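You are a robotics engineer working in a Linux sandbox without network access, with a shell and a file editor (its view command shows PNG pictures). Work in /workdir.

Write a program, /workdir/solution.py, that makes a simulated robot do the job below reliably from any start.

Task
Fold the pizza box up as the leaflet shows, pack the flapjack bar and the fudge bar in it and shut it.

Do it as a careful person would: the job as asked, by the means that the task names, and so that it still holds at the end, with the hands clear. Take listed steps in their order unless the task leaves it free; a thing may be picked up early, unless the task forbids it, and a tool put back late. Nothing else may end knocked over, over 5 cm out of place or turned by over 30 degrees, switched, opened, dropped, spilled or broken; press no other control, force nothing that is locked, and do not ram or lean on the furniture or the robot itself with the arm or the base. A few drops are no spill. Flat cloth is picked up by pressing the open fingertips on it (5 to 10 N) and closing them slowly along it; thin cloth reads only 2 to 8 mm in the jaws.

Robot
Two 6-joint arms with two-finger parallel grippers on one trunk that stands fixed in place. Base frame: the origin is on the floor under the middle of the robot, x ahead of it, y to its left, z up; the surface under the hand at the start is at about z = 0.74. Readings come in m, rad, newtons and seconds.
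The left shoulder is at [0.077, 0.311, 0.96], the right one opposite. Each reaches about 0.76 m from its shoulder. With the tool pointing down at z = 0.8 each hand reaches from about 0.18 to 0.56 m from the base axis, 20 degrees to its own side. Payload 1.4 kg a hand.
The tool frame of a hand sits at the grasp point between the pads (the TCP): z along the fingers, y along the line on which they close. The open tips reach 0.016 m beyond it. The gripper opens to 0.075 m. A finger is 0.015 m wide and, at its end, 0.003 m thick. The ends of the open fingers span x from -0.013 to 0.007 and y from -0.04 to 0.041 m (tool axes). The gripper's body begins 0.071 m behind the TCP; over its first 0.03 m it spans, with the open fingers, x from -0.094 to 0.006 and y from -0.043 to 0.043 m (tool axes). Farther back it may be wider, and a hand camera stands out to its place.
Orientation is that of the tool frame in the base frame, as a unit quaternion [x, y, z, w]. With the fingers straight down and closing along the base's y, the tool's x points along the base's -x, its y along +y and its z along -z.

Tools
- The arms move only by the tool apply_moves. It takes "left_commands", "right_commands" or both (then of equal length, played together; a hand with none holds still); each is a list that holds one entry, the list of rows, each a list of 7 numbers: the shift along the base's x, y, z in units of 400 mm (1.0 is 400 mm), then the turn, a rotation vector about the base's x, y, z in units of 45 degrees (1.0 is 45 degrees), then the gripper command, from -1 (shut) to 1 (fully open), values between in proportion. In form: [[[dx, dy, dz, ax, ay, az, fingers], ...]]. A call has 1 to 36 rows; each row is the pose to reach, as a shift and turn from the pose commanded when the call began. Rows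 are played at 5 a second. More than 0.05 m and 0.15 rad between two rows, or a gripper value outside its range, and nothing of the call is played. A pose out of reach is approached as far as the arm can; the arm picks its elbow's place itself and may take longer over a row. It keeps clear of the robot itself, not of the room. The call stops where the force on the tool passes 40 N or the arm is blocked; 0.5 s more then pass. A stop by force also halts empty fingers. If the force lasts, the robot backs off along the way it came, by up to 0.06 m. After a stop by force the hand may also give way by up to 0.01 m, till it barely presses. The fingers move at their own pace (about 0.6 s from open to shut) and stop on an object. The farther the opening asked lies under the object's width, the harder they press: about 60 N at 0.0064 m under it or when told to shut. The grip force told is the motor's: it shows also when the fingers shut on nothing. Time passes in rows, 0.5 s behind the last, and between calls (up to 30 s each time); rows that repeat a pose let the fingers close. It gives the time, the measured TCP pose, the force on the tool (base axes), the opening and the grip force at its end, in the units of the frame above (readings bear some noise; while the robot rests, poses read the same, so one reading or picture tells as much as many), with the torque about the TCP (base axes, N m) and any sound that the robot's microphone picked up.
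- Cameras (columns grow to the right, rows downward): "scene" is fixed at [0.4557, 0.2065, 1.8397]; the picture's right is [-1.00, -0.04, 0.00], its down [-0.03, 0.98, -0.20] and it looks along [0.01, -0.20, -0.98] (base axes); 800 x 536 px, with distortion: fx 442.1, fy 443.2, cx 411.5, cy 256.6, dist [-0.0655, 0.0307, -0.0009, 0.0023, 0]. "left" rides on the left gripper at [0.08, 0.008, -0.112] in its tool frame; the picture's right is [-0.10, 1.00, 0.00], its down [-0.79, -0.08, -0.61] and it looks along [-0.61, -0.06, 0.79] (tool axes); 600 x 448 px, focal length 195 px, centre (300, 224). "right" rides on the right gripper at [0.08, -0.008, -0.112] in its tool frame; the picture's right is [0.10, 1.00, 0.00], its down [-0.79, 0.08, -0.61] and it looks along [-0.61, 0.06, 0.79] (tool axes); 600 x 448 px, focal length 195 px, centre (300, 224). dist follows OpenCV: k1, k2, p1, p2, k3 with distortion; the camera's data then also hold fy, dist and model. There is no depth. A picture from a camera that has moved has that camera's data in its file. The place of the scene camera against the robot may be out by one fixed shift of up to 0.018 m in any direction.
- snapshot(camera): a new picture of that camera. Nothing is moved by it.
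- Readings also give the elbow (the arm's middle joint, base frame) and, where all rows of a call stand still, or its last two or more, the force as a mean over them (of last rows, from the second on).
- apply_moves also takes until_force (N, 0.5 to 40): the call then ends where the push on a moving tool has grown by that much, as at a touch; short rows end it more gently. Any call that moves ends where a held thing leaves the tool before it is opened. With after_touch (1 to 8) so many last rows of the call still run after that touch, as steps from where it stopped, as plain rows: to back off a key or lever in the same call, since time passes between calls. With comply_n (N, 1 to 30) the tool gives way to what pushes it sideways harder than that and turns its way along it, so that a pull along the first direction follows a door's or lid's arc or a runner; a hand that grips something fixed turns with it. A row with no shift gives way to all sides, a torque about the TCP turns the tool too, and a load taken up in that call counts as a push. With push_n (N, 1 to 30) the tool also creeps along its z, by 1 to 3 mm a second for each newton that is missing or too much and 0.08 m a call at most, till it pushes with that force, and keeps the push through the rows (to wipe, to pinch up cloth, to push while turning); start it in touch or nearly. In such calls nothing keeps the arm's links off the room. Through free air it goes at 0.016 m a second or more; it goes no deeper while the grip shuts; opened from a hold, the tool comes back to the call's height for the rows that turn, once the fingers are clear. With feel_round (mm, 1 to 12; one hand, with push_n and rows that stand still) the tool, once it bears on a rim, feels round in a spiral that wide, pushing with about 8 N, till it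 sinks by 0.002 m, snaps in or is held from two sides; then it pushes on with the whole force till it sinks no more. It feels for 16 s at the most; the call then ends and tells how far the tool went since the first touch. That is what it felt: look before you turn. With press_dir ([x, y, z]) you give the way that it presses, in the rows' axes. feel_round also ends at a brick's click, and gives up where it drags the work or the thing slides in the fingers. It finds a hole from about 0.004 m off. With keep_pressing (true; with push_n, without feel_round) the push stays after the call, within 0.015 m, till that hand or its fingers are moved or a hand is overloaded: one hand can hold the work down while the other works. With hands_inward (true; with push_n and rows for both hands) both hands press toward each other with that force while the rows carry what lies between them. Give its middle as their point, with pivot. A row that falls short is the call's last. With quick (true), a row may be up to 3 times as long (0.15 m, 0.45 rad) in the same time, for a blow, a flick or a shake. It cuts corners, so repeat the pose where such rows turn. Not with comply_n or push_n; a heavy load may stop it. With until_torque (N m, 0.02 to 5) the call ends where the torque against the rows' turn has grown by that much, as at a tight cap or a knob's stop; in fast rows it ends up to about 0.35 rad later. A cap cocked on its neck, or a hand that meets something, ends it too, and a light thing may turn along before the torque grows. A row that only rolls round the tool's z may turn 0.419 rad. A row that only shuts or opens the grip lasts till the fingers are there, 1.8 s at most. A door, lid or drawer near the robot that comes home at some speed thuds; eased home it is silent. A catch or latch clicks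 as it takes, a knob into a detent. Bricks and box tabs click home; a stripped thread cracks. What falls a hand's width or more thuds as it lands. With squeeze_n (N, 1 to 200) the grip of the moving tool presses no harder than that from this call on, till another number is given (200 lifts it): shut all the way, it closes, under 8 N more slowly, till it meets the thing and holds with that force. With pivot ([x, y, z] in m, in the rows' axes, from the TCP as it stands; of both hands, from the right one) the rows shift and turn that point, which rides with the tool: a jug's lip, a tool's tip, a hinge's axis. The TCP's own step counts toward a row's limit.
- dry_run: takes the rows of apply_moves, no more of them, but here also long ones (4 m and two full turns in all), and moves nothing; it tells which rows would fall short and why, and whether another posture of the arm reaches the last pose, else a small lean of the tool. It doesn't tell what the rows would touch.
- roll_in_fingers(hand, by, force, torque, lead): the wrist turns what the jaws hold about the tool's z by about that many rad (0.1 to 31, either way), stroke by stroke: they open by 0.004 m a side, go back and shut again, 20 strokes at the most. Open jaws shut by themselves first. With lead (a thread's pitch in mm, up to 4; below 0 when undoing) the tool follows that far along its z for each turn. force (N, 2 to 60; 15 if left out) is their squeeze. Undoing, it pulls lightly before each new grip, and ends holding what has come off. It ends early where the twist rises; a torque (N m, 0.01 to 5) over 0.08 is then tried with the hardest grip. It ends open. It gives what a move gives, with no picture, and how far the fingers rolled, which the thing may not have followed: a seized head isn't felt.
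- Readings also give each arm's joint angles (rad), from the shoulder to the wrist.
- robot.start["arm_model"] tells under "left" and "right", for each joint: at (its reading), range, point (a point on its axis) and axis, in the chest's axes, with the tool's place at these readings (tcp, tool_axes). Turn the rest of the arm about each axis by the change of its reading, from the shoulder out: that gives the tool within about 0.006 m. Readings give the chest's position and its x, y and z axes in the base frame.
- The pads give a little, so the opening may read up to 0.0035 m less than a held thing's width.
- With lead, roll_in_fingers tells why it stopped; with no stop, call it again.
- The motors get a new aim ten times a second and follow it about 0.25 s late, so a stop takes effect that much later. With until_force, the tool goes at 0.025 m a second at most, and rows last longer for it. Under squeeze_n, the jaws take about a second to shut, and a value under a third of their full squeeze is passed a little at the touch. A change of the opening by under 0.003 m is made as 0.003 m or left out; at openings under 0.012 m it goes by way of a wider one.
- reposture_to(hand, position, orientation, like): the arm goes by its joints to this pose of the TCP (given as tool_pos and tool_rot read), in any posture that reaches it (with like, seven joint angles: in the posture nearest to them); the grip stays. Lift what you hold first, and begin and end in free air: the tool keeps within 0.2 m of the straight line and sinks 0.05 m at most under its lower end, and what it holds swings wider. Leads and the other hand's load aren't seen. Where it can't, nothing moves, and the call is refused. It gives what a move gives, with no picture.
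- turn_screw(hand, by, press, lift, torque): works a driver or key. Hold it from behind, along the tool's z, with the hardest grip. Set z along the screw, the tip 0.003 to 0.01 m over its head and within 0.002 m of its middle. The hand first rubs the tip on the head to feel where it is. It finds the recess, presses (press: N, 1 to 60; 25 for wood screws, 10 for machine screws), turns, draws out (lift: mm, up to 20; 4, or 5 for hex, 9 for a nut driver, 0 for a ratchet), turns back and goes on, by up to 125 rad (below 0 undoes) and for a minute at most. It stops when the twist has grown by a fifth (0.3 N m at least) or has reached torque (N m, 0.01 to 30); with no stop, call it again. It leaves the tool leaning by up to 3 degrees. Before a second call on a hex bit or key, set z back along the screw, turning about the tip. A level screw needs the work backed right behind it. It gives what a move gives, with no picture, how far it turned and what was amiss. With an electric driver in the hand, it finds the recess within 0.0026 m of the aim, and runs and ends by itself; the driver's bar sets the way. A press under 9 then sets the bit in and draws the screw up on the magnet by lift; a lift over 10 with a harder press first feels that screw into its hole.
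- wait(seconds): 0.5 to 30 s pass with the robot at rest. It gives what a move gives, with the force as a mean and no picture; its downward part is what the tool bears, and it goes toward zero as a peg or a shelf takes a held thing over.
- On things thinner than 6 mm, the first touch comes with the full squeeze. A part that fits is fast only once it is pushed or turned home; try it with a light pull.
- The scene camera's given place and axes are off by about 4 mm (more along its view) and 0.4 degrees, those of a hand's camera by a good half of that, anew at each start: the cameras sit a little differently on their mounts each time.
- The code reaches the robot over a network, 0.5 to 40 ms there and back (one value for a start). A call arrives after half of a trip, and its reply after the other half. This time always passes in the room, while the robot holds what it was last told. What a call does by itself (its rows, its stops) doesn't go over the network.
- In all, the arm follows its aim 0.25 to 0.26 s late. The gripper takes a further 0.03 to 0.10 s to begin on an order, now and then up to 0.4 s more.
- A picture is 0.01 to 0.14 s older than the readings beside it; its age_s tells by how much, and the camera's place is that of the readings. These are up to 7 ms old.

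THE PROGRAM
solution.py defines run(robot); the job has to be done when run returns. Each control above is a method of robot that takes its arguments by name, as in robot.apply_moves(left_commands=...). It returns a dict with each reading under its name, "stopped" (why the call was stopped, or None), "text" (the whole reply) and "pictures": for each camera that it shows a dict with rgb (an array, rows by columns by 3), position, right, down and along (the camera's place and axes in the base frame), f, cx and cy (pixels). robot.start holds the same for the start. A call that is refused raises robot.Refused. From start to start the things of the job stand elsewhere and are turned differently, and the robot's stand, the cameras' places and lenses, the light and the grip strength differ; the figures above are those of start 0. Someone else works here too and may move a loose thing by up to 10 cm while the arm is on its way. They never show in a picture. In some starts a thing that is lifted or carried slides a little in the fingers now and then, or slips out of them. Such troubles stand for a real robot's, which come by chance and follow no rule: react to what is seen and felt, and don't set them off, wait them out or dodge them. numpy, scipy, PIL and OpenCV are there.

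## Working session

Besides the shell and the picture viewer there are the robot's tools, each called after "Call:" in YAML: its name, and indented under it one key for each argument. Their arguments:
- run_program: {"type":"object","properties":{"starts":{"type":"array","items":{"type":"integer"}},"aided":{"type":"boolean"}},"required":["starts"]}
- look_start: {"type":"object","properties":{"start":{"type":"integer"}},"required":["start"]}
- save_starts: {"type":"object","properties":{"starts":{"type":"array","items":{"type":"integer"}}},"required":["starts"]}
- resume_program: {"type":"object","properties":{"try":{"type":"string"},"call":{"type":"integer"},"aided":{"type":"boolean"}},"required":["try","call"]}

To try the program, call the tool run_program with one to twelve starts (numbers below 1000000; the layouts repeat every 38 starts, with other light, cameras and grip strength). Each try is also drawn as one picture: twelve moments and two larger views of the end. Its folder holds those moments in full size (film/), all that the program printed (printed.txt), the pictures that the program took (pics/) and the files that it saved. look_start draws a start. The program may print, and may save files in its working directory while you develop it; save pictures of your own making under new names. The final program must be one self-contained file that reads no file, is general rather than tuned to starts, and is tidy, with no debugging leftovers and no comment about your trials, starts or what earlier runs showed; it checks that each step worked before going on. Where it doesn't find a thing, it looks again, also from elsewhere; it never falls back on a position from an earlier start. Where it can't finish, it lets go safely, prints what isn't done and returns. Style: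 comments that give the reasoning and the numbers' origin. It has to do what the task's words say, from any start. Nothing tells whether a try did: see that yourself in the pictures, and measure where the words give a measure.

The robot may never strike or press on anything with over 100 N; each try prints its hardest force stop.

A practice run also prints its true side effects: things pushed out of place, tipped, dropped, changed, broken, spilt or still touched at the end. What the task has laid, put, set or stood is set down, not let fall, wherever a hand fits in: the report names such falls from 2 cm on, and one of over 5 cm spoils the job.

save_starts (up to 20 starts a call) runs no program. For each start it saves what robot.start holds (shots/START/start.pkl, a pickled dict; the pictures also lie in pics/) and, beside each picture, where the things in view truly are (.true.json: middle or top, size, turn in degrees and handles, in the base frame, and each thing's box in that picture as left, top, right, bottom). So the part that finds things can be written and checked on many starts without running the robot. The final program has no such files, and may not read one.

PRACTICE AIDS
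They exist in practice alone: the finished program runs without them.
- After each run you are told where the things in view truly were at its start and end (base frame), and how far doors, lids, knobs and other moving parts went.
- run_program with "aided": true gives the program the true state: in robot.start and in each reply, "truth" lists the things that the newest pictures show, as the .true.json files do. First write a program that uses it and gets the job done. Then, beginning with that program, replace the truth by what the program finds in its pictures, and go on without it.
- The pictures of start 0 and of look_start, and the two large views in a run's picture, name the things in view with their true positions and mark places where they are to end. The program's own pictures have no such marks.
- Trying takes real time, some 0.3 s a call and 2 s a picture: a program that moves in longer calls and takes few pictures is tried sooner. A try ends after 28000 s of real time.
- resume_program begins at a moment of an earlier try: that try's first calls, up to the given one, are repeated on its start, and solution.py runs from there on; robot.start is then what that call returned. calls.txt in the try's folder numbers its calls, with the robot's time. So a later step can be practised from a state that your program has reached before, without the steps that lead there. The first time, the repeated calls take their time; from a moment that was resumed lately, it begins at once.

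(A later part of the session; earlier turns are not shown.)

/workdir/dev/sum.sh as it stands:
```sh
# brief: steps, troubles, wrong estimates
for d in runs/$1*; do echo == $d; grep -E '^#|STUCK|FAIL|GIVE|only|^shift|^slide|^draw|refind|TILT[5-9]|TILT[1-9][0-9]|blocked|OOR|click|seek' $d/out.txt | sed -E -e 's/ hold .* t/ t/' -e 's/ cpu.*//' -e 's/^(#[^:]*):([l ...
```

```bash
cd /workdir; ls runs | tail -15; for k in 31 33 36; do echo "=== $k"; grep -E '^#clear|^clear|^tow|^draw|^seek|^bar|^shift|^#pack|^pack|^lack|^carry|Not done|STUCK' runs/084_start$k*/out.txt | cut -c1-220 | head -70; done
```

```text
083_start27
083_start28
083_start29
084_start0
084_start20
084_start21
084_start28
084_start30
084_start31
084_start32
084_start33
084_start34
084_start35
084_start36
084_start37
=== 31
#clear away the flapjack 0  t30 cpu5
clear 8 left 584,80,26 127/8 641,160,-42 0 1,0,-34,0
bar 0.65 580,76,26 584,80,26 true 579,79,748,-151,0
lack 0
bar 0.63 -1,0,-178 true 636,160,748,140,0
#clear away the flapjack 0  t57 cpu14
#clear away the fudge 0  t61 cpu14
clear 1 left 664,-32,138 82/-13 667,276,185 0 -1,14,-50,-9
bar 0.50 664,-36,138 664,-32,138 true 662,-33,748,-43,0
lack 0
bar 0.40 1,0,179 true 669,276,748,7,0
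seek fudge 0.73 672,272,6 true 669,276,748,7,0
#clear away the fudge 0  t87 cpu19
STUCK an arm cannot follow its way
STUCK an arm cannot follow its way
STUCK an arm cannot follow its way
STUCK the box is not as expected
shift 434,-167,20 -> 410,-110,60 4:s,r,-1,-3,-3,0 side- 1
shift 411,-109,60 -> 410,-110,75 4:s,l,-1,3,0,0 side+ 1
shift 402,-115,75 -> 515,25,52 4:s,l,-1,8,-5,0 side+ 1
shift 515,23,52 -> 455,-20,90 4:s,l,-1,0,0,0 side+ 1
#pack the flapjack 0  t1024 cpu145
pack 6,7,5,5 -2,34,180 8 left -1,0,-37,6
bar 0.00 -100,-800,184 640,160,140 true 500,464,8,-32,0
seek flapjack 0.14 392,332,140 true 500,464,8,-32,0
seek flapjack 0.14 424,312,154 true 500,464,8,-32,0
seek flapjack 0.01 384,324,116 
seek flapjack 0.03 624,320,26 true 500,464,8,-32,0
seek flapjack 0.00 -100,-800,184 true 500,464,8,-32,0
STUCK the flapjack bar was not found
#pack the flapjack 0  t1074 cpu149
pack 3,6,5,7 -2,-34,360 8 left -1,0,-31,-7
bar 0.00 -100,-800,184 640,160,140 
seek flapjack 0.14 392,332,140 true 500,464,8,-32,0
seek flapjack 0.14 392,332,140 true 500,464,8,-32,0
seek flapjack 0.02 384,324,116 
seek flapjack 0.04 484,176,64 true 500,464,8,-32,0
seek flapjack 0.00 -100,-800,184 true 500,464,8,-32,0
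STUCK the flapjack bar was not found
#pack the flapjack 0  t1118 cpu153
pack 6,6,5,7 -2,-34,360 8 left -1,-1,-33,-7
bar 0.00 -100,-800,184 640,160,140 
seek flapjack 0.14 392,332,140 true 500,464,8,-32,0
seek flapjack 0.15 392,332,140 true 500,464,8,-32,0
seek flapjack 0.00 380,324,116 
seek flapjack 0.00 -100,-800,184 
seek flapjack 0.00 -100,-800,184 
STUCK the flapjack bar was not found
=== 33
#clear away the flapjack 0  t29 cpu5
clear 7 left 556,104,36 131/7 600,195,-28 0 1,0,-28,0
bar 0.58 552,100,40 556,104,36 true 558,104,748,-144,0
lack 0
bar 0.66 0,1,-178 true 605,189,748,152,0
#clear away the flapjack 0  t59 cpu15
#clear away the fudge 0  t62 cpu16
clear 7 left 656,72,14 69/6 656,285,2 0 1,-3,-46,0
bar 0.44 648,68,14 656,72,14 true 660,70,748,-165,0
lack 0
bar 0.41 0,-1,-2 true 661,282,748,-178,0
seek fudge 0.52 656,280,0 true 661,282,748,-178,0
#clear away the fudge 0  t91 cpu23
shift 381,-131,28 -> 410,-95,30 4:s,l,-1,0,-1,0 side+ 1
STUCK an arm cannot follow its way
shift 413,-95,29 -> 395,-50,68 4:s,l,-1,3,-1,0 side+ 1
shift 409,-62,69 -> 395,-125,52 4:s,l,-1,4,0,0 side+ 1
shift 396,-118,54 -> 500,25,52 4:s,l,-1,-2,-2,0 side+ 1
shift 496,15,55 -> 425,40,82 4:s,l,-1,-2,0,0 side+ 1
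#pack the flapjack 0  t1266 cpu226
pack 8,7,8,5 -36,0,270 9 left -1,-2,-18,3
bar 0.52 588,328,26 600,196,154 true 589,325,748,-155,0
#pack the flapjack 0  t1278 cpu228
pack 0,-1,0,0 32,0,90 6 left -1,25,-32,-4
bar 0.62 588,328,26 588,328,206 true 589,325,748,-155,0
lack 2
carry: the box is not as expected
bar 0.63 155,251,-143 true 590,327,748,-154,0
STUCK the box is not as expected
#pack the flapjack 0  t1335 cpu237
pack 3,2,-4,2 32,0,90 8 left 1,-24,-27,6
bar 0.60 584,324,26 584,328,26 true 590,327,748,-154,0
lack 3
carry: the box is not as expected
bar 0.65 197,321,41 true 592,325,748,-154,0
#pack the flapjack 0  t1378 cpu244
pack -3,-1,-3,-4 -2,34,180 2 left 1,-25,-31,0
bar 0.59 588,324,26 592,328,26 true 592,325,748,-154,0
lack 2
carry: the box is not as expected
bar 0.60 267,397,138 true 596,328,748,-154,0
STUCK the box is not as expected
#pack the flapjack 0  t1449 cpu255
pack -21,2,-23,-1 -2,34,180 6 left 1,-25,-24,-2
bar 0.61 592,328,26 588,328,26 true 596,328,748,-154,0
lack 3
bar 0.77 2,-4,-178 true 252,-183,751,82,0
#pack the fudge 0  t1478 cpu258
pack 5 -2,-34,360 8 left 1,0,-26,6
bar 0.60 664,244,42 656,280,0 true 666,240,748,-136,0
#pack the fudge 0  t1483 cpu258
pack -1 -2,-34,360 3 left 1,2,-44,5
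bar 0.55 664,236,42 664,244,42 true 666,240,748,-136,0
lack -48
bar 0.65 355,429,140 true 665,241,748,-138,0
#pack the fudge 0  t1495 cpu260
pack -4 -2,-34,360 -2 left 1,-2,-39,0
tow 14 left 593,215,-9 1,0,-42,0
STUCK no clear way for the left arm
#pack the fudge 0  t1495 cpu264
pack -5 -2,-34,360 -0 left 1,-15,-33,-3
STUCK no clear way for the left arm
#pack the fudge 0  t1495 cpu265
pack -3 -2,-34,360 2 left 1,-12,-43,4
STUCK no clear way for the left arm
=== 36
#clear away the flapjack 0  t41 cpu8
clear 18 left 480,112,150 131/7 529,231,157 0 -1,0,0,0
bar 0.59 484,120,154 480,112,150 true 486,124,749,-31,0
lack 0
bar 0.69 -37,-35,-15 true 494,195,748,-35,0
#clear away the flapjack 0  t63 cpu15
clear 12 left 492,196,142 59/23 536,228,154 0 -1,0,0,0
bar 0.60 492,200,142 492,196,142 true 494,195,748,-35,0
lack 0
bar 0.68 0,0,0 true 538,223,748,-26,0
#clear away the flapjack 0  t88 cpu20
#clear away the fudge 0  t92 cpu20
clear 8 left 528,-68,86 183/15 655,243,116 0 -1,1,-46,0
bar 0.46 536,-56,80 528,-68,86 true 537,-71,748,82,0
lack 0
bar 0.50 -3,9,0 true 656,239,748,117,0
seek fudge 0.51 644,236,116 true 656,239,748,117,0
#clear away the fudge 0  t125 cpu29
shift 288,-114,44 -> 410,-50,60 4:s,r,-1,-25,-7,0 side- 1
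shift 413,-61,58 -> 440,-50,45 4:s,l,-1,1,0,0 side+ 1
shift 438,-48,45 -> 410,-50,60 4:s,l,-1,0,-1,0 side+ 1
shift 408,-56,60 -> 410,-80,45 4:s,l,-1,2,2,0 side+ 1
shift 345,-115,53 -> 545,40,45 4:s,l,-1,20,1,0 side+ 1
shift 540,39,45 -> 440,55,82 4:s,l,-1,-16,-1,0 side+ 1
#pack the flapjack 0  t1609 cpu297
pack 7,7,5,4 32,0,90 8 left -1,1,-2,-7
bar 0.61 540,236,158 536,228,154 true 539,230,748,-20,0
lack 10
bar 0.66 3,2,2 true 445,87,751,-8,0
#pack the fudge 0  t1639 cpu300
pack 4 -36,0,270 8 left -1,-12,-34,-4
bar 0.64 660,244,116 644,236,116 true 656,239,748,117,0
lack -48
bar 0.52 229,226,-56 true 654,238,748,116,0
#pack the fudge 0  t1654 cpu302
pack -2 -36,0,270 3 left -1,-6,-34,-8
STUCK no clear way for the left arm
#pack the fudge 0  t1658 cpu303
pack -1 -36,0,270 5 left -1,-24,-42,-6
STUCK no clear way for the left arm
#pack the fudge 0  t1662 cpu304
pack -20 -36,0,270 -15 left 1,-16,51,0
STUCK no hand can take the fudge bar to the box
#pack the fudge 0  t1666 cpu304
pack -19 -36,0,270 -15 left 1,-1,58,-4
STUCK no hand can take the fudge bar to the box
```

```bash
cd /workdir; cat src/i_bars.py
```

```text
# ---------------------------------------------------------------- the bars
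def bar_pose(place,floor,h,sign,along,pitch,slant,w,up=0):
    """The jaws across a bar that lies at (x, y, heading), the lower fingertip 3 mm above what it lies on."""
    a=heading(place[2]); y=cross(Z,a)*sign; R=rot(a,slant)@rot(y,pitch)@np.array([cross(y,-Z),y,-Z]).T
    low=(SHUT[:,:3]@R[2]+SHUT[:,4]*BAR[1]/2*R[2,1]-SHUT[:,3]).min(); at=np.array([-2.,0,9])
    return Pt([*(place[:2]+a[:2]*along),floor+3-low+at@R[2]+up],R,w,at)
def in_box(st,place):
    """A place in the room as seen in the box's frame."""
    return np.array([*((np.array([*place[:2],0])-st.c)@st.R)[:2],place[2]-place_of(st)[2]])
def in_room(st,spot): return np.array([*(st.c+st.R@[*spot[:2],0])[:2],spot[2]+place_of(st)[2]])
def bar_rim(place,wider=0):
    """Points round a bar's outline at the table's height."""
    corners=np.array(rectangle(BAR[0],BAR[1]+2*wider)[0]); P=np.linspace(corners,np.roll(corners,1,0),5).reshape(-1,2)
    return np.c_[P,0*P[:,0]]@rot(Z,place[2]).T+[*place[:2],TABLE]
def bar_points(place):
    """Points 12 mm apart through the middle of a bar that lies on the table."""
    P=np.array([(u,v,BAR[2]/2) for u in np.linspace(-48,48,9) for v in(-18,-6,6,18)])
    return P@rot(Z,place[2]).T+[*place[:2],TABLE]
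def to_walls(spot):
    """The least distance from a bar in the box to a wall; the rolled front takes 10 mm off the floor."""
    P=bar_rim(spot); return min(82-P[:,0].max(),87+P[:,0].min(),85-abs(P[:,1]).max())
def free_slots(b):
    """Places for a bar, side by side with the other one, with 12 mm between them for a finger. 34 mm off the middle leaves as much room to the wall."""
    def free(spot): return all(beyond(bar_rim(spot,12),block([*p[:2],TABLE],p[2],BAR/2)).min()>0 for p in b.packed.values())
    slots=([(*arc(off,a)-[2,0],a+90) for off in(34,39,44)] for a in(0,90,180,270))
    return [spot for row in slots for spot in list(filter(free,row))[:1]]
def plan_bar(b,st,name,slot,draws=100):
    """The best grasp for taking a bar to this place in the box: (worth, clearance, hand, turn of the bar, grasp)."""
    card=Card(st); lies=np.array(b.room.bars[name],float); floor=TABLE+THICK
    def clearance(h,flip,*how):
        goal=in_room(st,slot)+[0,0,flip]; m=np.inf
        for pt,touch in((bar_pose(lies,TABLE,h,*how,OPEN),('base','lid','back')),(bar_pose(goal,floor,h,*how,60),('base',)),(bar_pose(goal,floor,h,*how,60,up=75),()),(bar_pose(lies,TABLE,h,*how,OPEN,up=40),())):
            m=min(m,b.spare(h,pt,card,touch,bar=name))
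            if m<-15: break
        return m
    def score(h,flip,*how): return min(clearance(h,flip,*how),8)-0.04*abs(how[2])-0.3*abs(how[3])-0.15*abs(how[1])
    value,how=max((search(score,[h],[0,180],[1,-1],(-25,25),(-60,60),(-12,12),draws=draws) for h in HANDS),key=lambda f:f[0])
    return value,clearance(*how),*how
def note_bar(b,name,place):
    """Book a bar as packed if it lies well inside the box and leaves room for the other one."""
    spot=in_box(b.est.box(),place); b.room.bars.pop(name,None); b.packed[name]=spot
    if not b.locked or to_walls(spot)<5 or len(b.packed)<2 and not free_slots(b): del b.packed[name]; b.room.bars[name]=place
def seek_bar(b,name):
    """Look for a bar with the scene camera, then with a hand's camera where it was last."""
    for g in HANDS: make_way(b,g)
    def views():
        yield from scene_views(b)
        for place in filter(np.any,[b.room.bars.get(name,0),place_of(b.est.box())]):
            h=min(HANDS,key=lambda h:abs(shoulder(h)[1]-place[1])); go_to_view(b,h,np.array([*place[:2],TABLE])); yield b.look(h); make_way(b,h)
    for vw in views():
        score,*place=find_bar(vw,name); log('seek',name,'%.2f'%score,I(place),tbar(name))
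        if score>0.42: return note_bar(b,name,place)
    raise Stuck('the %s bar was not found'%name)
def draw_poses(place,h,along,bearing,far,low,*lean):
    """Shut fingers 5 mm behind a bar's far side, their tips `low` above the table, and the same after a pull of `far` mm. `along` counts toward the shoulder."""
    p=np.array([*place[:2],TABLE]); a,n=(v*np.sign(v@(p-shoulder(h))) for v in(heading(place[2]),heading(place[2]+90))); R=leaning(h,p,*lean)
    L=(SHUT[:,:3]-TIP)@R.T; r=SHUT[:,3]; z=low-(L[:,2]-r).min(); behind=(r-L@n)[z+L[:,2]-r<BAR[2]].max()+BAR[1]/2+5
    return [Pt(p-a*along+n*behind+Z*z-rot(Z,bearing)@n*d,R,0) for d in(0,far)]
def plan_draw(b,st,name,draws=100):
    """A bar pulled a little toward its near end swings into line with the arm, which suits the grasp."""
    card=Card(st); lies=np.array(b.room.bars[name],float); rim=(rim_points(st)@st.R.T+st.c)*[1,1,0]+Z*TABLE; middle=np.array([*lies[:2],TABLE])
    def score(h,along,bearing,far,low,*lean):
        start,end=draw_poses(lies,h,along,bearing,far,low,*lean); m=min(b.spare(h,pt,card,(),bar=name) for pt in(start,end,start.but(Z*30)))
        if m>-15: m=min(m,*(b.spare(h,start.but((end.tcp-start.tcp)*t),card,(),bar=name) for t in(0.25,0.5,0.75)))
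        if m<-15: return m
        P=middle+np.outer([0.25,0.5,0.75],end.tcp-start.tcp); free=min(cdist(P,rim).min(),beyond(P,b.room.solids(name)).min(),b.room.on_table(P).min())-62
        return min(m,6)+0.3*min(free,0)-0.08*np.linalg.norm((P[-1]-shoulder(h))[:2])-0.2*abs(along-7)-0.06*abs(bearing)-0.5*low+48
    return max((search(score,[h],(-10,35),(-30,30),(60,140),(0,8),(15,62),(-35,35),(-112,112),draws=3*draws) for h in HANDS),key=lambda f:f[0])
def draw_bar(b,name):
    """Hook a bar that is too far off for any grasp, and pull it nearer."""
    value,(h,*how)=plan_draw(b,b.est.box(),name); log('draw %.0f'%value,h,I(how)); make_way(b,OTHER[h]); let_go(b,h)
    b.travel(h,draw_poses(b.room.bars[name],h,*how)[0].but(Z*45))
    if sight_bar(b,h,name): b.room.bars[name]+=drag(b,h,*draw_poses(b.room.bars[name],h,*how),1.5,24)*[0.7,0.7,0]; b.outcomes=({},); seek_bar(b,name)
def sight_bar(b,h,name):
    """Measure the bar's place from the hand above it; a faint match will do where the bar was expected. False if it has been moved, so that the plan no longer holds.
    A view flatter than 20 degrees tells nothing of the distance."""
    vw=b.look(h); score,*place=find_bar(vw,name); lies=np.array(b.room.bars[name],float); log('bar %.2f'%score,I(place),I(lies),tbar(name))
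    change=way(lies,place); change[2]=(change[2]+90)%180-90; sight=unit([*lies[:2],TABLE]-vw.p); ahead=unit(sight*[1,1,0])
    vague=ahead*(change@ahead)*ramp(sight[2],-0.75,-0.35); off=np.linalg.norm((change-0.7*vague)*[1,1,2])
    if score<(0.2 if off<25 else 0.42) or off>30 and sight[2]>-0.6: seek_bar(b,name); return False
    b.room.bars[name]=lies+change-vague
    return off<30
def carry_bar(b,name,h,how,goal,floor,lift):
    """Take a bar across its width with 5 N, which leaves no dent, lift it this high and set it down at goal(). If the way is barred, it is put back."""
    make_way(b,OTHER[h]); let_go(b,h); lies=np.array(b.room.bars[name],float); boxed=floor>TABLE
    def pick(w,**k): return bar_pose(lies,TABLE,h,*how,w,**k)
    def put(w,**k): return bar_pose(goal(),floor,h,*how,w,**k)
    def held(): return abs(b.width(h)-BAR[1])<7
    def carry(*pts,step=14): return b.go(h,*(pt.but(grip=30) for pt in pts),step=step) and held()
    b.travel(h,pick(OPEN,up=50))
    if not sight_bar(b,h,name): return
    lies=b.room.bars[name]
    shift=follow(b,h,[pick(OPEN,up=25)],step=14); follow(b,h,[pick(OPEN)],shift*0.8,step=10); rep(b,h,'down')
    b.go(h,pick(54),step=5); b.go(h,*[pick(48).but(grip=30)]*6,squeeze_n=5); rep(b,h,'grip'); del b.room.bars[name]
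    b.cargo[h]=(bar_points(lies)-pick(48).tcp)@pick(48).R; trail=[pick(48,up=lift)]
    try:
        lack,pts=b.route(h,put(48,up=95),trail[0]) if boxed else (0,[put(48,up=lift)]); log('lack %.0f'%lack)
        if lack>-8 and held() and carry(*trail) and carry(*(trail:=trail+pts)[1:],step=22):
            if boxed: observe(b,h)
            carry(*(put(48,up=z) for z in((75,12) if boxed else (min(lift,12),))),*[put(48,up=-3)]*2,step=10); rep(b,h,'set')
    except Stuck as why: log('carry:',why)
    if held() and b.here(h).point(b.aim[h].at)[2]>TABLE+30:
        nearest=int(np.argmin([np.linalg.norm(pt.tcp-b.aim[h].tcp) for pt in trail]))
        b.outcomes=({},); carry(*trail[nearest::-1],*[pick(48,up=-3)]*2); rep(b,h,'back')
    b.cargo={}; b.go(h,*[b.aim[h].but(w=max(b.width(h),60))]*2,step=12,squeeze_n=200,again=1,carry_on=True)
    b.go(h,b.aim[h].but(Z*max(TABLE+(95 if boxed else 65)-b.aim[h].point()[2],0)),step=12,again=1,carry_on=True); b.room.bars[name]=lies
    vw=b.look(h); b.est.see(vw); score,*place=find_bar(b.est.view(h,vw.pic,vw.tool),name); log('bar %.2f'%score,I(way(goal(),place)),tbar(name))
    if score>0.42 and (boxed or unit([*place[:2],TABLE]-vw.p)[2]<-0.6): note_bar(b,name,place)
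    else: seek_bar(b,name)
def bar_reach(b,name,place,h,how,card,*ups): return min(b.spare(h,bar_pose(place,TABLE,h,*how,OPEN,up),card,('base','lid','back'),bar=name) for up in ups)
def grasps(b,name,card,end):
    """The best grasp of a bar where it lies, no further than `end` off its middle, for each hand and either way round: (clearance, hand, grasp)."""
    lies=np.array(b.room.bars[name],float)
    for h in HANDS:
        for sign in(1,-1):
            def score(*how): return min(bar_reach(b,name,lies,h,how,card,0,40),7)-0.3*abs(how[3])-2*abs(how[1])/end
            how=search(score,[sign],(-end,end),(-62,62),(-10,10),draws=120)[1]; yield bar_reach(b,name,lies,h,how,card,0,40),h,how
def plan_move(b,name,worth,height,later):
    """The place on the table that `worth` likes best, with 25 mm beside the bar for the fingers and within reach when the card stands as in `later`: (least clearance, hand, place, grasp).
    A bar that only slides may be taken near its end."""
    card=Card(b.est.box()); lies=np.array(b.room.bars[name],float); others=b.room.solids(name); found=[(-np.inf,-np.inf,None,None,None)]
    def free(P): return min(beyond(P,others).min(),card.gaps(P).min())
    def clearance(h,goal,how):
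        m=min(free(bar_rim(goal,25))-4,b.room.on_table(bar_rim(goal)).min()-10)
        if not height: m=min(m,*(free(bar_rim(lies+(goal-lies)*t)) for t in(0.25,0.5,0.75)))
        for place,state,ups in((goal,later,(0,40)),(lies,card,(0,40)),((lies+goal)/2,card,(height,))):
            if m>-15: m=min(m,bar_reach(b,name,place,h,how,state,*ups))
        return m
    for room,h,(sign,along,pitch,slant) in grasps(b,name,card,20 if height else 44):
        def move(far,az,turned,pitch): return np.array([*(shoulder(h)+far*heading(az))[:2],lies[2]+turned]),(sign,along,pitch,slant)
        def score(*x): goal,how=move(*x); return min(clearance(h,goal,how),7)+worth(h,goal)-0.02*abs(how[2])-0.01*np.linalg.norm(goal-lies)
        if room<-4: continue
        value,x=search(score,(380,690),(-35,20) if h=='left' else (-20,35),(-90,90),(pitch-4,pitch+4) if room<12 else (max(pitch-45,-60),min(pitch+45,60)),draws=600); goal,how=move(*x)
        found.append((value-0.3*abs(slant),clearance(h,goal,how),h,goal,how))
    return max(found,key=lambda f:f[0])[1:]
def in_the_way(place):
    """How far a bar reaches into the two circles that the tray and the lid sweep at the places that suit the arms best."""
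    return max(0,*(r-np.linalg.norm(bar_rim(place)[:,:2]-c,axis=1).min() for c,r in(((440,-30),250),((330,-300),220))))
def clear_bar(b,name):
    """While the blank is flat, see that a bar lies out of the way of the folding, and where a hand can take it past the folded box. It is set on a bare part of the table, and carried just high enough to pass over the other one."""
    for g in HANDS: make_way(b,g)
    lies=b.room.bars[name]; own=block([*lies[:2],TABLE],lies[2],BAR/2+20); later=Card(State([440,-20,TABLE],rot(Z,88),{**ROLLED,'back':22,'flap':60,**dict.fromkeys(EARS+WINGS,90)})); reach=max(room for room,_,_ in grasps(b,name,later,20))
    if reach>2 and in_the_way(lies)<35: return b.cleared.add(name)
    vw=b.look('scene'); bare=colours(vw)['table']
    def worth(h,place):
        P=np.r_[bar_rim(place,25),bar_rim(place,-10)]; share=np.maximum(lookup(vw,bare,P),beyond(P,own)[:,0]<=0).mean()
        return 30*min(share-0.9,0)-0.15*in_the_way(place)-0.06*max(np.linalg.norm((shoulder(h)-[*place[:2],0])[:2])-600,0)
    room,h,goal,how=plan_move(b,name,worth,26,later); log('clear %.0f'%room,h,I(lies),'%.0f/%.0f'%(in_the_way(lies),reach),*(h and (I(goal),'%.0f'%in_the_way(goal),I(how)) or()))
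    if room>-1 and worth(h,goal)+min(room,3)>min(reach,3)-0.15*in_the_way(lies)+2: carry_bar(b,name,h,how,lambda:goal,TABLE,26)
    elif not(reach<-1 and room<=-1 and fetch_bar(b,name)): b.cleared.add(name)
def fetch_bar(b,name):
    """Bring a bar that is too far off for a grasp at its middle nearer to a shoulder, and into line with the arm. False if it is as well placed as can be."""
    def worth(h,place):
        arm=np.array([*place[:2],960])-shoulder(h); return -0.08*max(np.linalg.norm(arm),540)-4*abs(heading(place[2]+90)@unit(arm))
    card=Card(b.est.box()); room,h,goal,how=plan_move(b,name,worth,0,card); log('tow %.0f'%room,*(h and (h,I(goal),I(how)) or()))
    if room>-2 and worth(h,goal)>worth(h,b.room.bars[name])+2: carry_bar(b,name,h,how,lambda:goal,TABLE,1)
    elif max(reach for reach,_,_ in grasps(b,name,card,20))<0: draw_bar(b,name)
    else: return False
    return True
def pack_bar(b,name):
    """Put a bar into the box, at a place that leaves a good one for the other bar."""
    st=b.est.box(); plans=[]
    for slot in free_slots(b):
        value,*plan=plan_bar(b,st,name,slot); opposite=(-4-slot[0],-slot[1],slot[2])
        later=min([plan_bar(b,st,n,opposite,60)[0] for n in b.room.bars if n!=name],default=0); plans.append((value+0.7*max(min(later,3),-10),slot,*plan))
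    _,slot,room,h,flip,*how=max(plans,key=lambda f:f[0]); log('pack',I([p[0] for p in plans]),I(slot),'%.0f'%room,h,I(how))
    if room<0 and b.tries['pack the '+name]<4 and fetch_bar(b,name): return
    if room<-8: raise Stuck('no hand can take the %s bar to the box'%name)
    carry_bar(b,name,h,how,lambda:in_room(b.est.box(),slot)+[0,0,flip],TABLE+THICK,45)
```

```bash
cd /workdir; ls runs/084_start31; sh dev/sum.sh 084_start31 110 | head -120
```

```text
calls.txt
ck_1.pkl
ck_10.pkl
ck_11.pkl
ck_12.pkl
ck_13.pkl
ck_14.pkl
ck_15.pkl
ck_16.pkl
ck_17.pkl
ck_18.pkl
ck_19.pkl
ck_2.pkl
ck_20.pkl
ck_21.pkl
ck_22.pkl
ck_23.pkl
ck_24.pkl
ck_25.pkl
ck_26.pkl
ck_27.pkl
ck_28.pkl
ck_29.pkl
ck_3.pkl
ck_30.pkl
ck_31.pkl
ck_32.pkl
ck_4.pkl
ck_5.pkl
ck_6.pkl
ck_7.pkl
ck_8.pkl
ck_9.pkl
film
film.png
out.txt
pics
printed.txt
solution.py
v001.pkl
v001_scene.jpg
v002.pkl
v002_left.jpg
v003.pkl
v003_left.jpg
v004.pkl
v004_right.jpg
v005.pkl
v005_right.jpg
v006.pkl
v006_right.jpg
v007.pkl
v007_right.jpg
v008.pkl
v008_right.jpg
v009.pkl
v009_right.jpg
v010.pkl
v010_right.jpg
v011.pkl
v011_right.jpg
v012.pkl
v012_right.jpg
v013.pkl
v013_right.jpg
v014.pkl
v014_left.jpg
v015.pkl
v015_right.jpg
v016.pkl
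v016_right.jpg
v017.pkl
v017_right.jpg
v018.pkl
v018_left.jpg
v019.pkl
v019_right.jpg
v020.pkl
v020_right.jpg
v021.pkl
v021_right.jpg
v022.pkl
v022_right.jpg
v023.pkl
v023_right.jpg
v024.pkl
v024_right.jpg
v025.pkl
v025_left.jpg
v026.pkl
v026_left.jpg
v027.pkl
v027_left.jpg
v028.pkl
v028_left.jpg
v029.pkl
v029_right.jpg
v030.pkl
v030_right.jpg
v031.pkl
v031_left.jpg
v032.pkl
v032_right.jpg
v033.pkl
v033_right.jpg
v034.pkl
v034_right.jpg
v035.pkl
v035_right.jpg
v036.pkl
v036_right.jpg
v037.pkl
v037_left.jpg
v038.pkl
v038_left.jpg
v039.pkl
v039_left.jpg
v040.pkl
v040_left.jpg
v041.pkl
v041_right.jpg
v042.pkl
v042_left.jpg
v043.pkl
v043_left.jpg
v044.pkl
v044_left.jpg
v045.pkl
v045_left.jpg
v046.pkl
v046_left.jpg
v047.pkl
v047_left.jpg
v048.pkl
v048_right.jpg
v049.pkl
v049_left.jpg
v050.pkl
v050_left.jpg
v051.pkl
v051_left.jpg
v052.pkl
v052_right.jpg
v053.pkl
v053_right.jpg
v054.pkl
v054_right.jpg
v055.pkl
v055_left.jpg
v056.pkl
v056_right.jpg
v057.pkl
v057_left.jpg
v058.pkl
v058_left.jpg
v059.pkl
v059_left.jpg
v060.pkl
v060_right.jpg
v061.pkl
v061_right.jpg
v062.pkl
v062_right.jpg
v063.pkl
v063_right.jpg
v064.pkl
v064_right.jpg
v065.pkl
v065_right.jpg
v066.pkl
v066_right.jpg
v067.pkl
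v067_right.jpg
v068.pkl
v068_right.jpg
v069.pkl
v069_right.jpg
v070.pkl
v070_left.jpg
v071.pkl
v071_left.jpg
v072.pkl
v072_left.jpg
v073.pkl
v073_right.jpg
v074.pkl
v074_right.jpg
v075.pkl
v075_left.jpg
v076.pkl
v076_right.jpg
v077.pkl
v077_right.jpg
v078.pkl
v078_left.jpg
v079.pkl
v079_left.jpg
v080.pkl
v080_right.jpg
v081.pkl
v081_right.jpg
v082.pkl
v082_right.jpg
v083.pkl
v083_right.jpg
v084.pkl
v084_left.jpg
v085.pkl
v085_right.jpg
v086.pkl
v086_right.jpg
== runs/084_start31
#clear away the flapjack 0 t30;#clear away the flapjack 0 t57;#clear away the fudge 0 t61;seek fudge 0.73 672,272,6 true 669,276,748,7,0;#clear away the fudge 0 t87;#pinch side+ 13r t87;#pinch side- 13r t128;#crease side+ 10r t171;4x OOR right other arm;STUCK an arm cannot follow its way;3x OOR right other arm;#crease side- 14r t220;11x OOR right other arm;STUCK an arm cannot follow its way;OOR right other arm;#crease side- 15r t233;11x OOR right other arm;STUCK an arm cannot follow its way;2x OOR right other arm;#crease side- 14r t248; v20r FAIL 0.51/66 side-=82 fear-=-1 bear-=-1 ERR side-:88~9 fear-:-21~14 bear+:-9~5 bear-:-21~14;STUCK the box is not as expected;refind 0.82 436,-168,20 {'side-': (np.float64(71.14207238059186), 105), 'fear-': (-50, 8), 'bear-': (-50, 8)};#turn bear+ 8l t309;2x OOR left other arm;turn bear- only 4;shift 434,-167,20 -> 410,-110,60;#turn bear- 10r t404;#turn fear+ 11l t451;turn fear- only 2;shift 411,-109,60 -> 410,-110,75;#turn fear- 7l t526;#pinch inner 7l t564;#true side+ 14l t598;3x OOR left other arm;#true side- 14r t622;#roll the front 8l t646;click, click;pinch wing+ only -17;shift 402,-115,75 -> 515,25,52;#pinch wing+ 9r t740;#pinch wing- 13r t792;#crease wing+ 13l t833;#crease wing- 11r t860;#crease wing- 14r t891;pinch flap only -8;shift 515,23,52 -> 455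,-20,90;#pinch flap 12r t939;#raise the back 5r t981;#pack the flapjack 0 t1024;seek flapjack 0.14 392,332,140 true 500,464,8,-32,0;seek flapjack 0.14 424,312,154 true 500,464,8,-32,0;seek flapjack 0.01 384,324,116 ;seek flapjack 0.03 624,320,26 true 500,464,8,-32,0;seek flapjack 0.00 -100,-800,184 true 500,464,8,-32,0;STUCK the flapjack bar was not found;#pack the flapjack 0 t1074;2x seek flapjack 0.14 392,332,140 true 500,464,8,-32,0;seek flapjack 0.02 384,324,116 ;seek flapjack 0.04 484,176,64 true 500,464,8,-32,0;
Not done: pack the flapjack, and what follows it.
```

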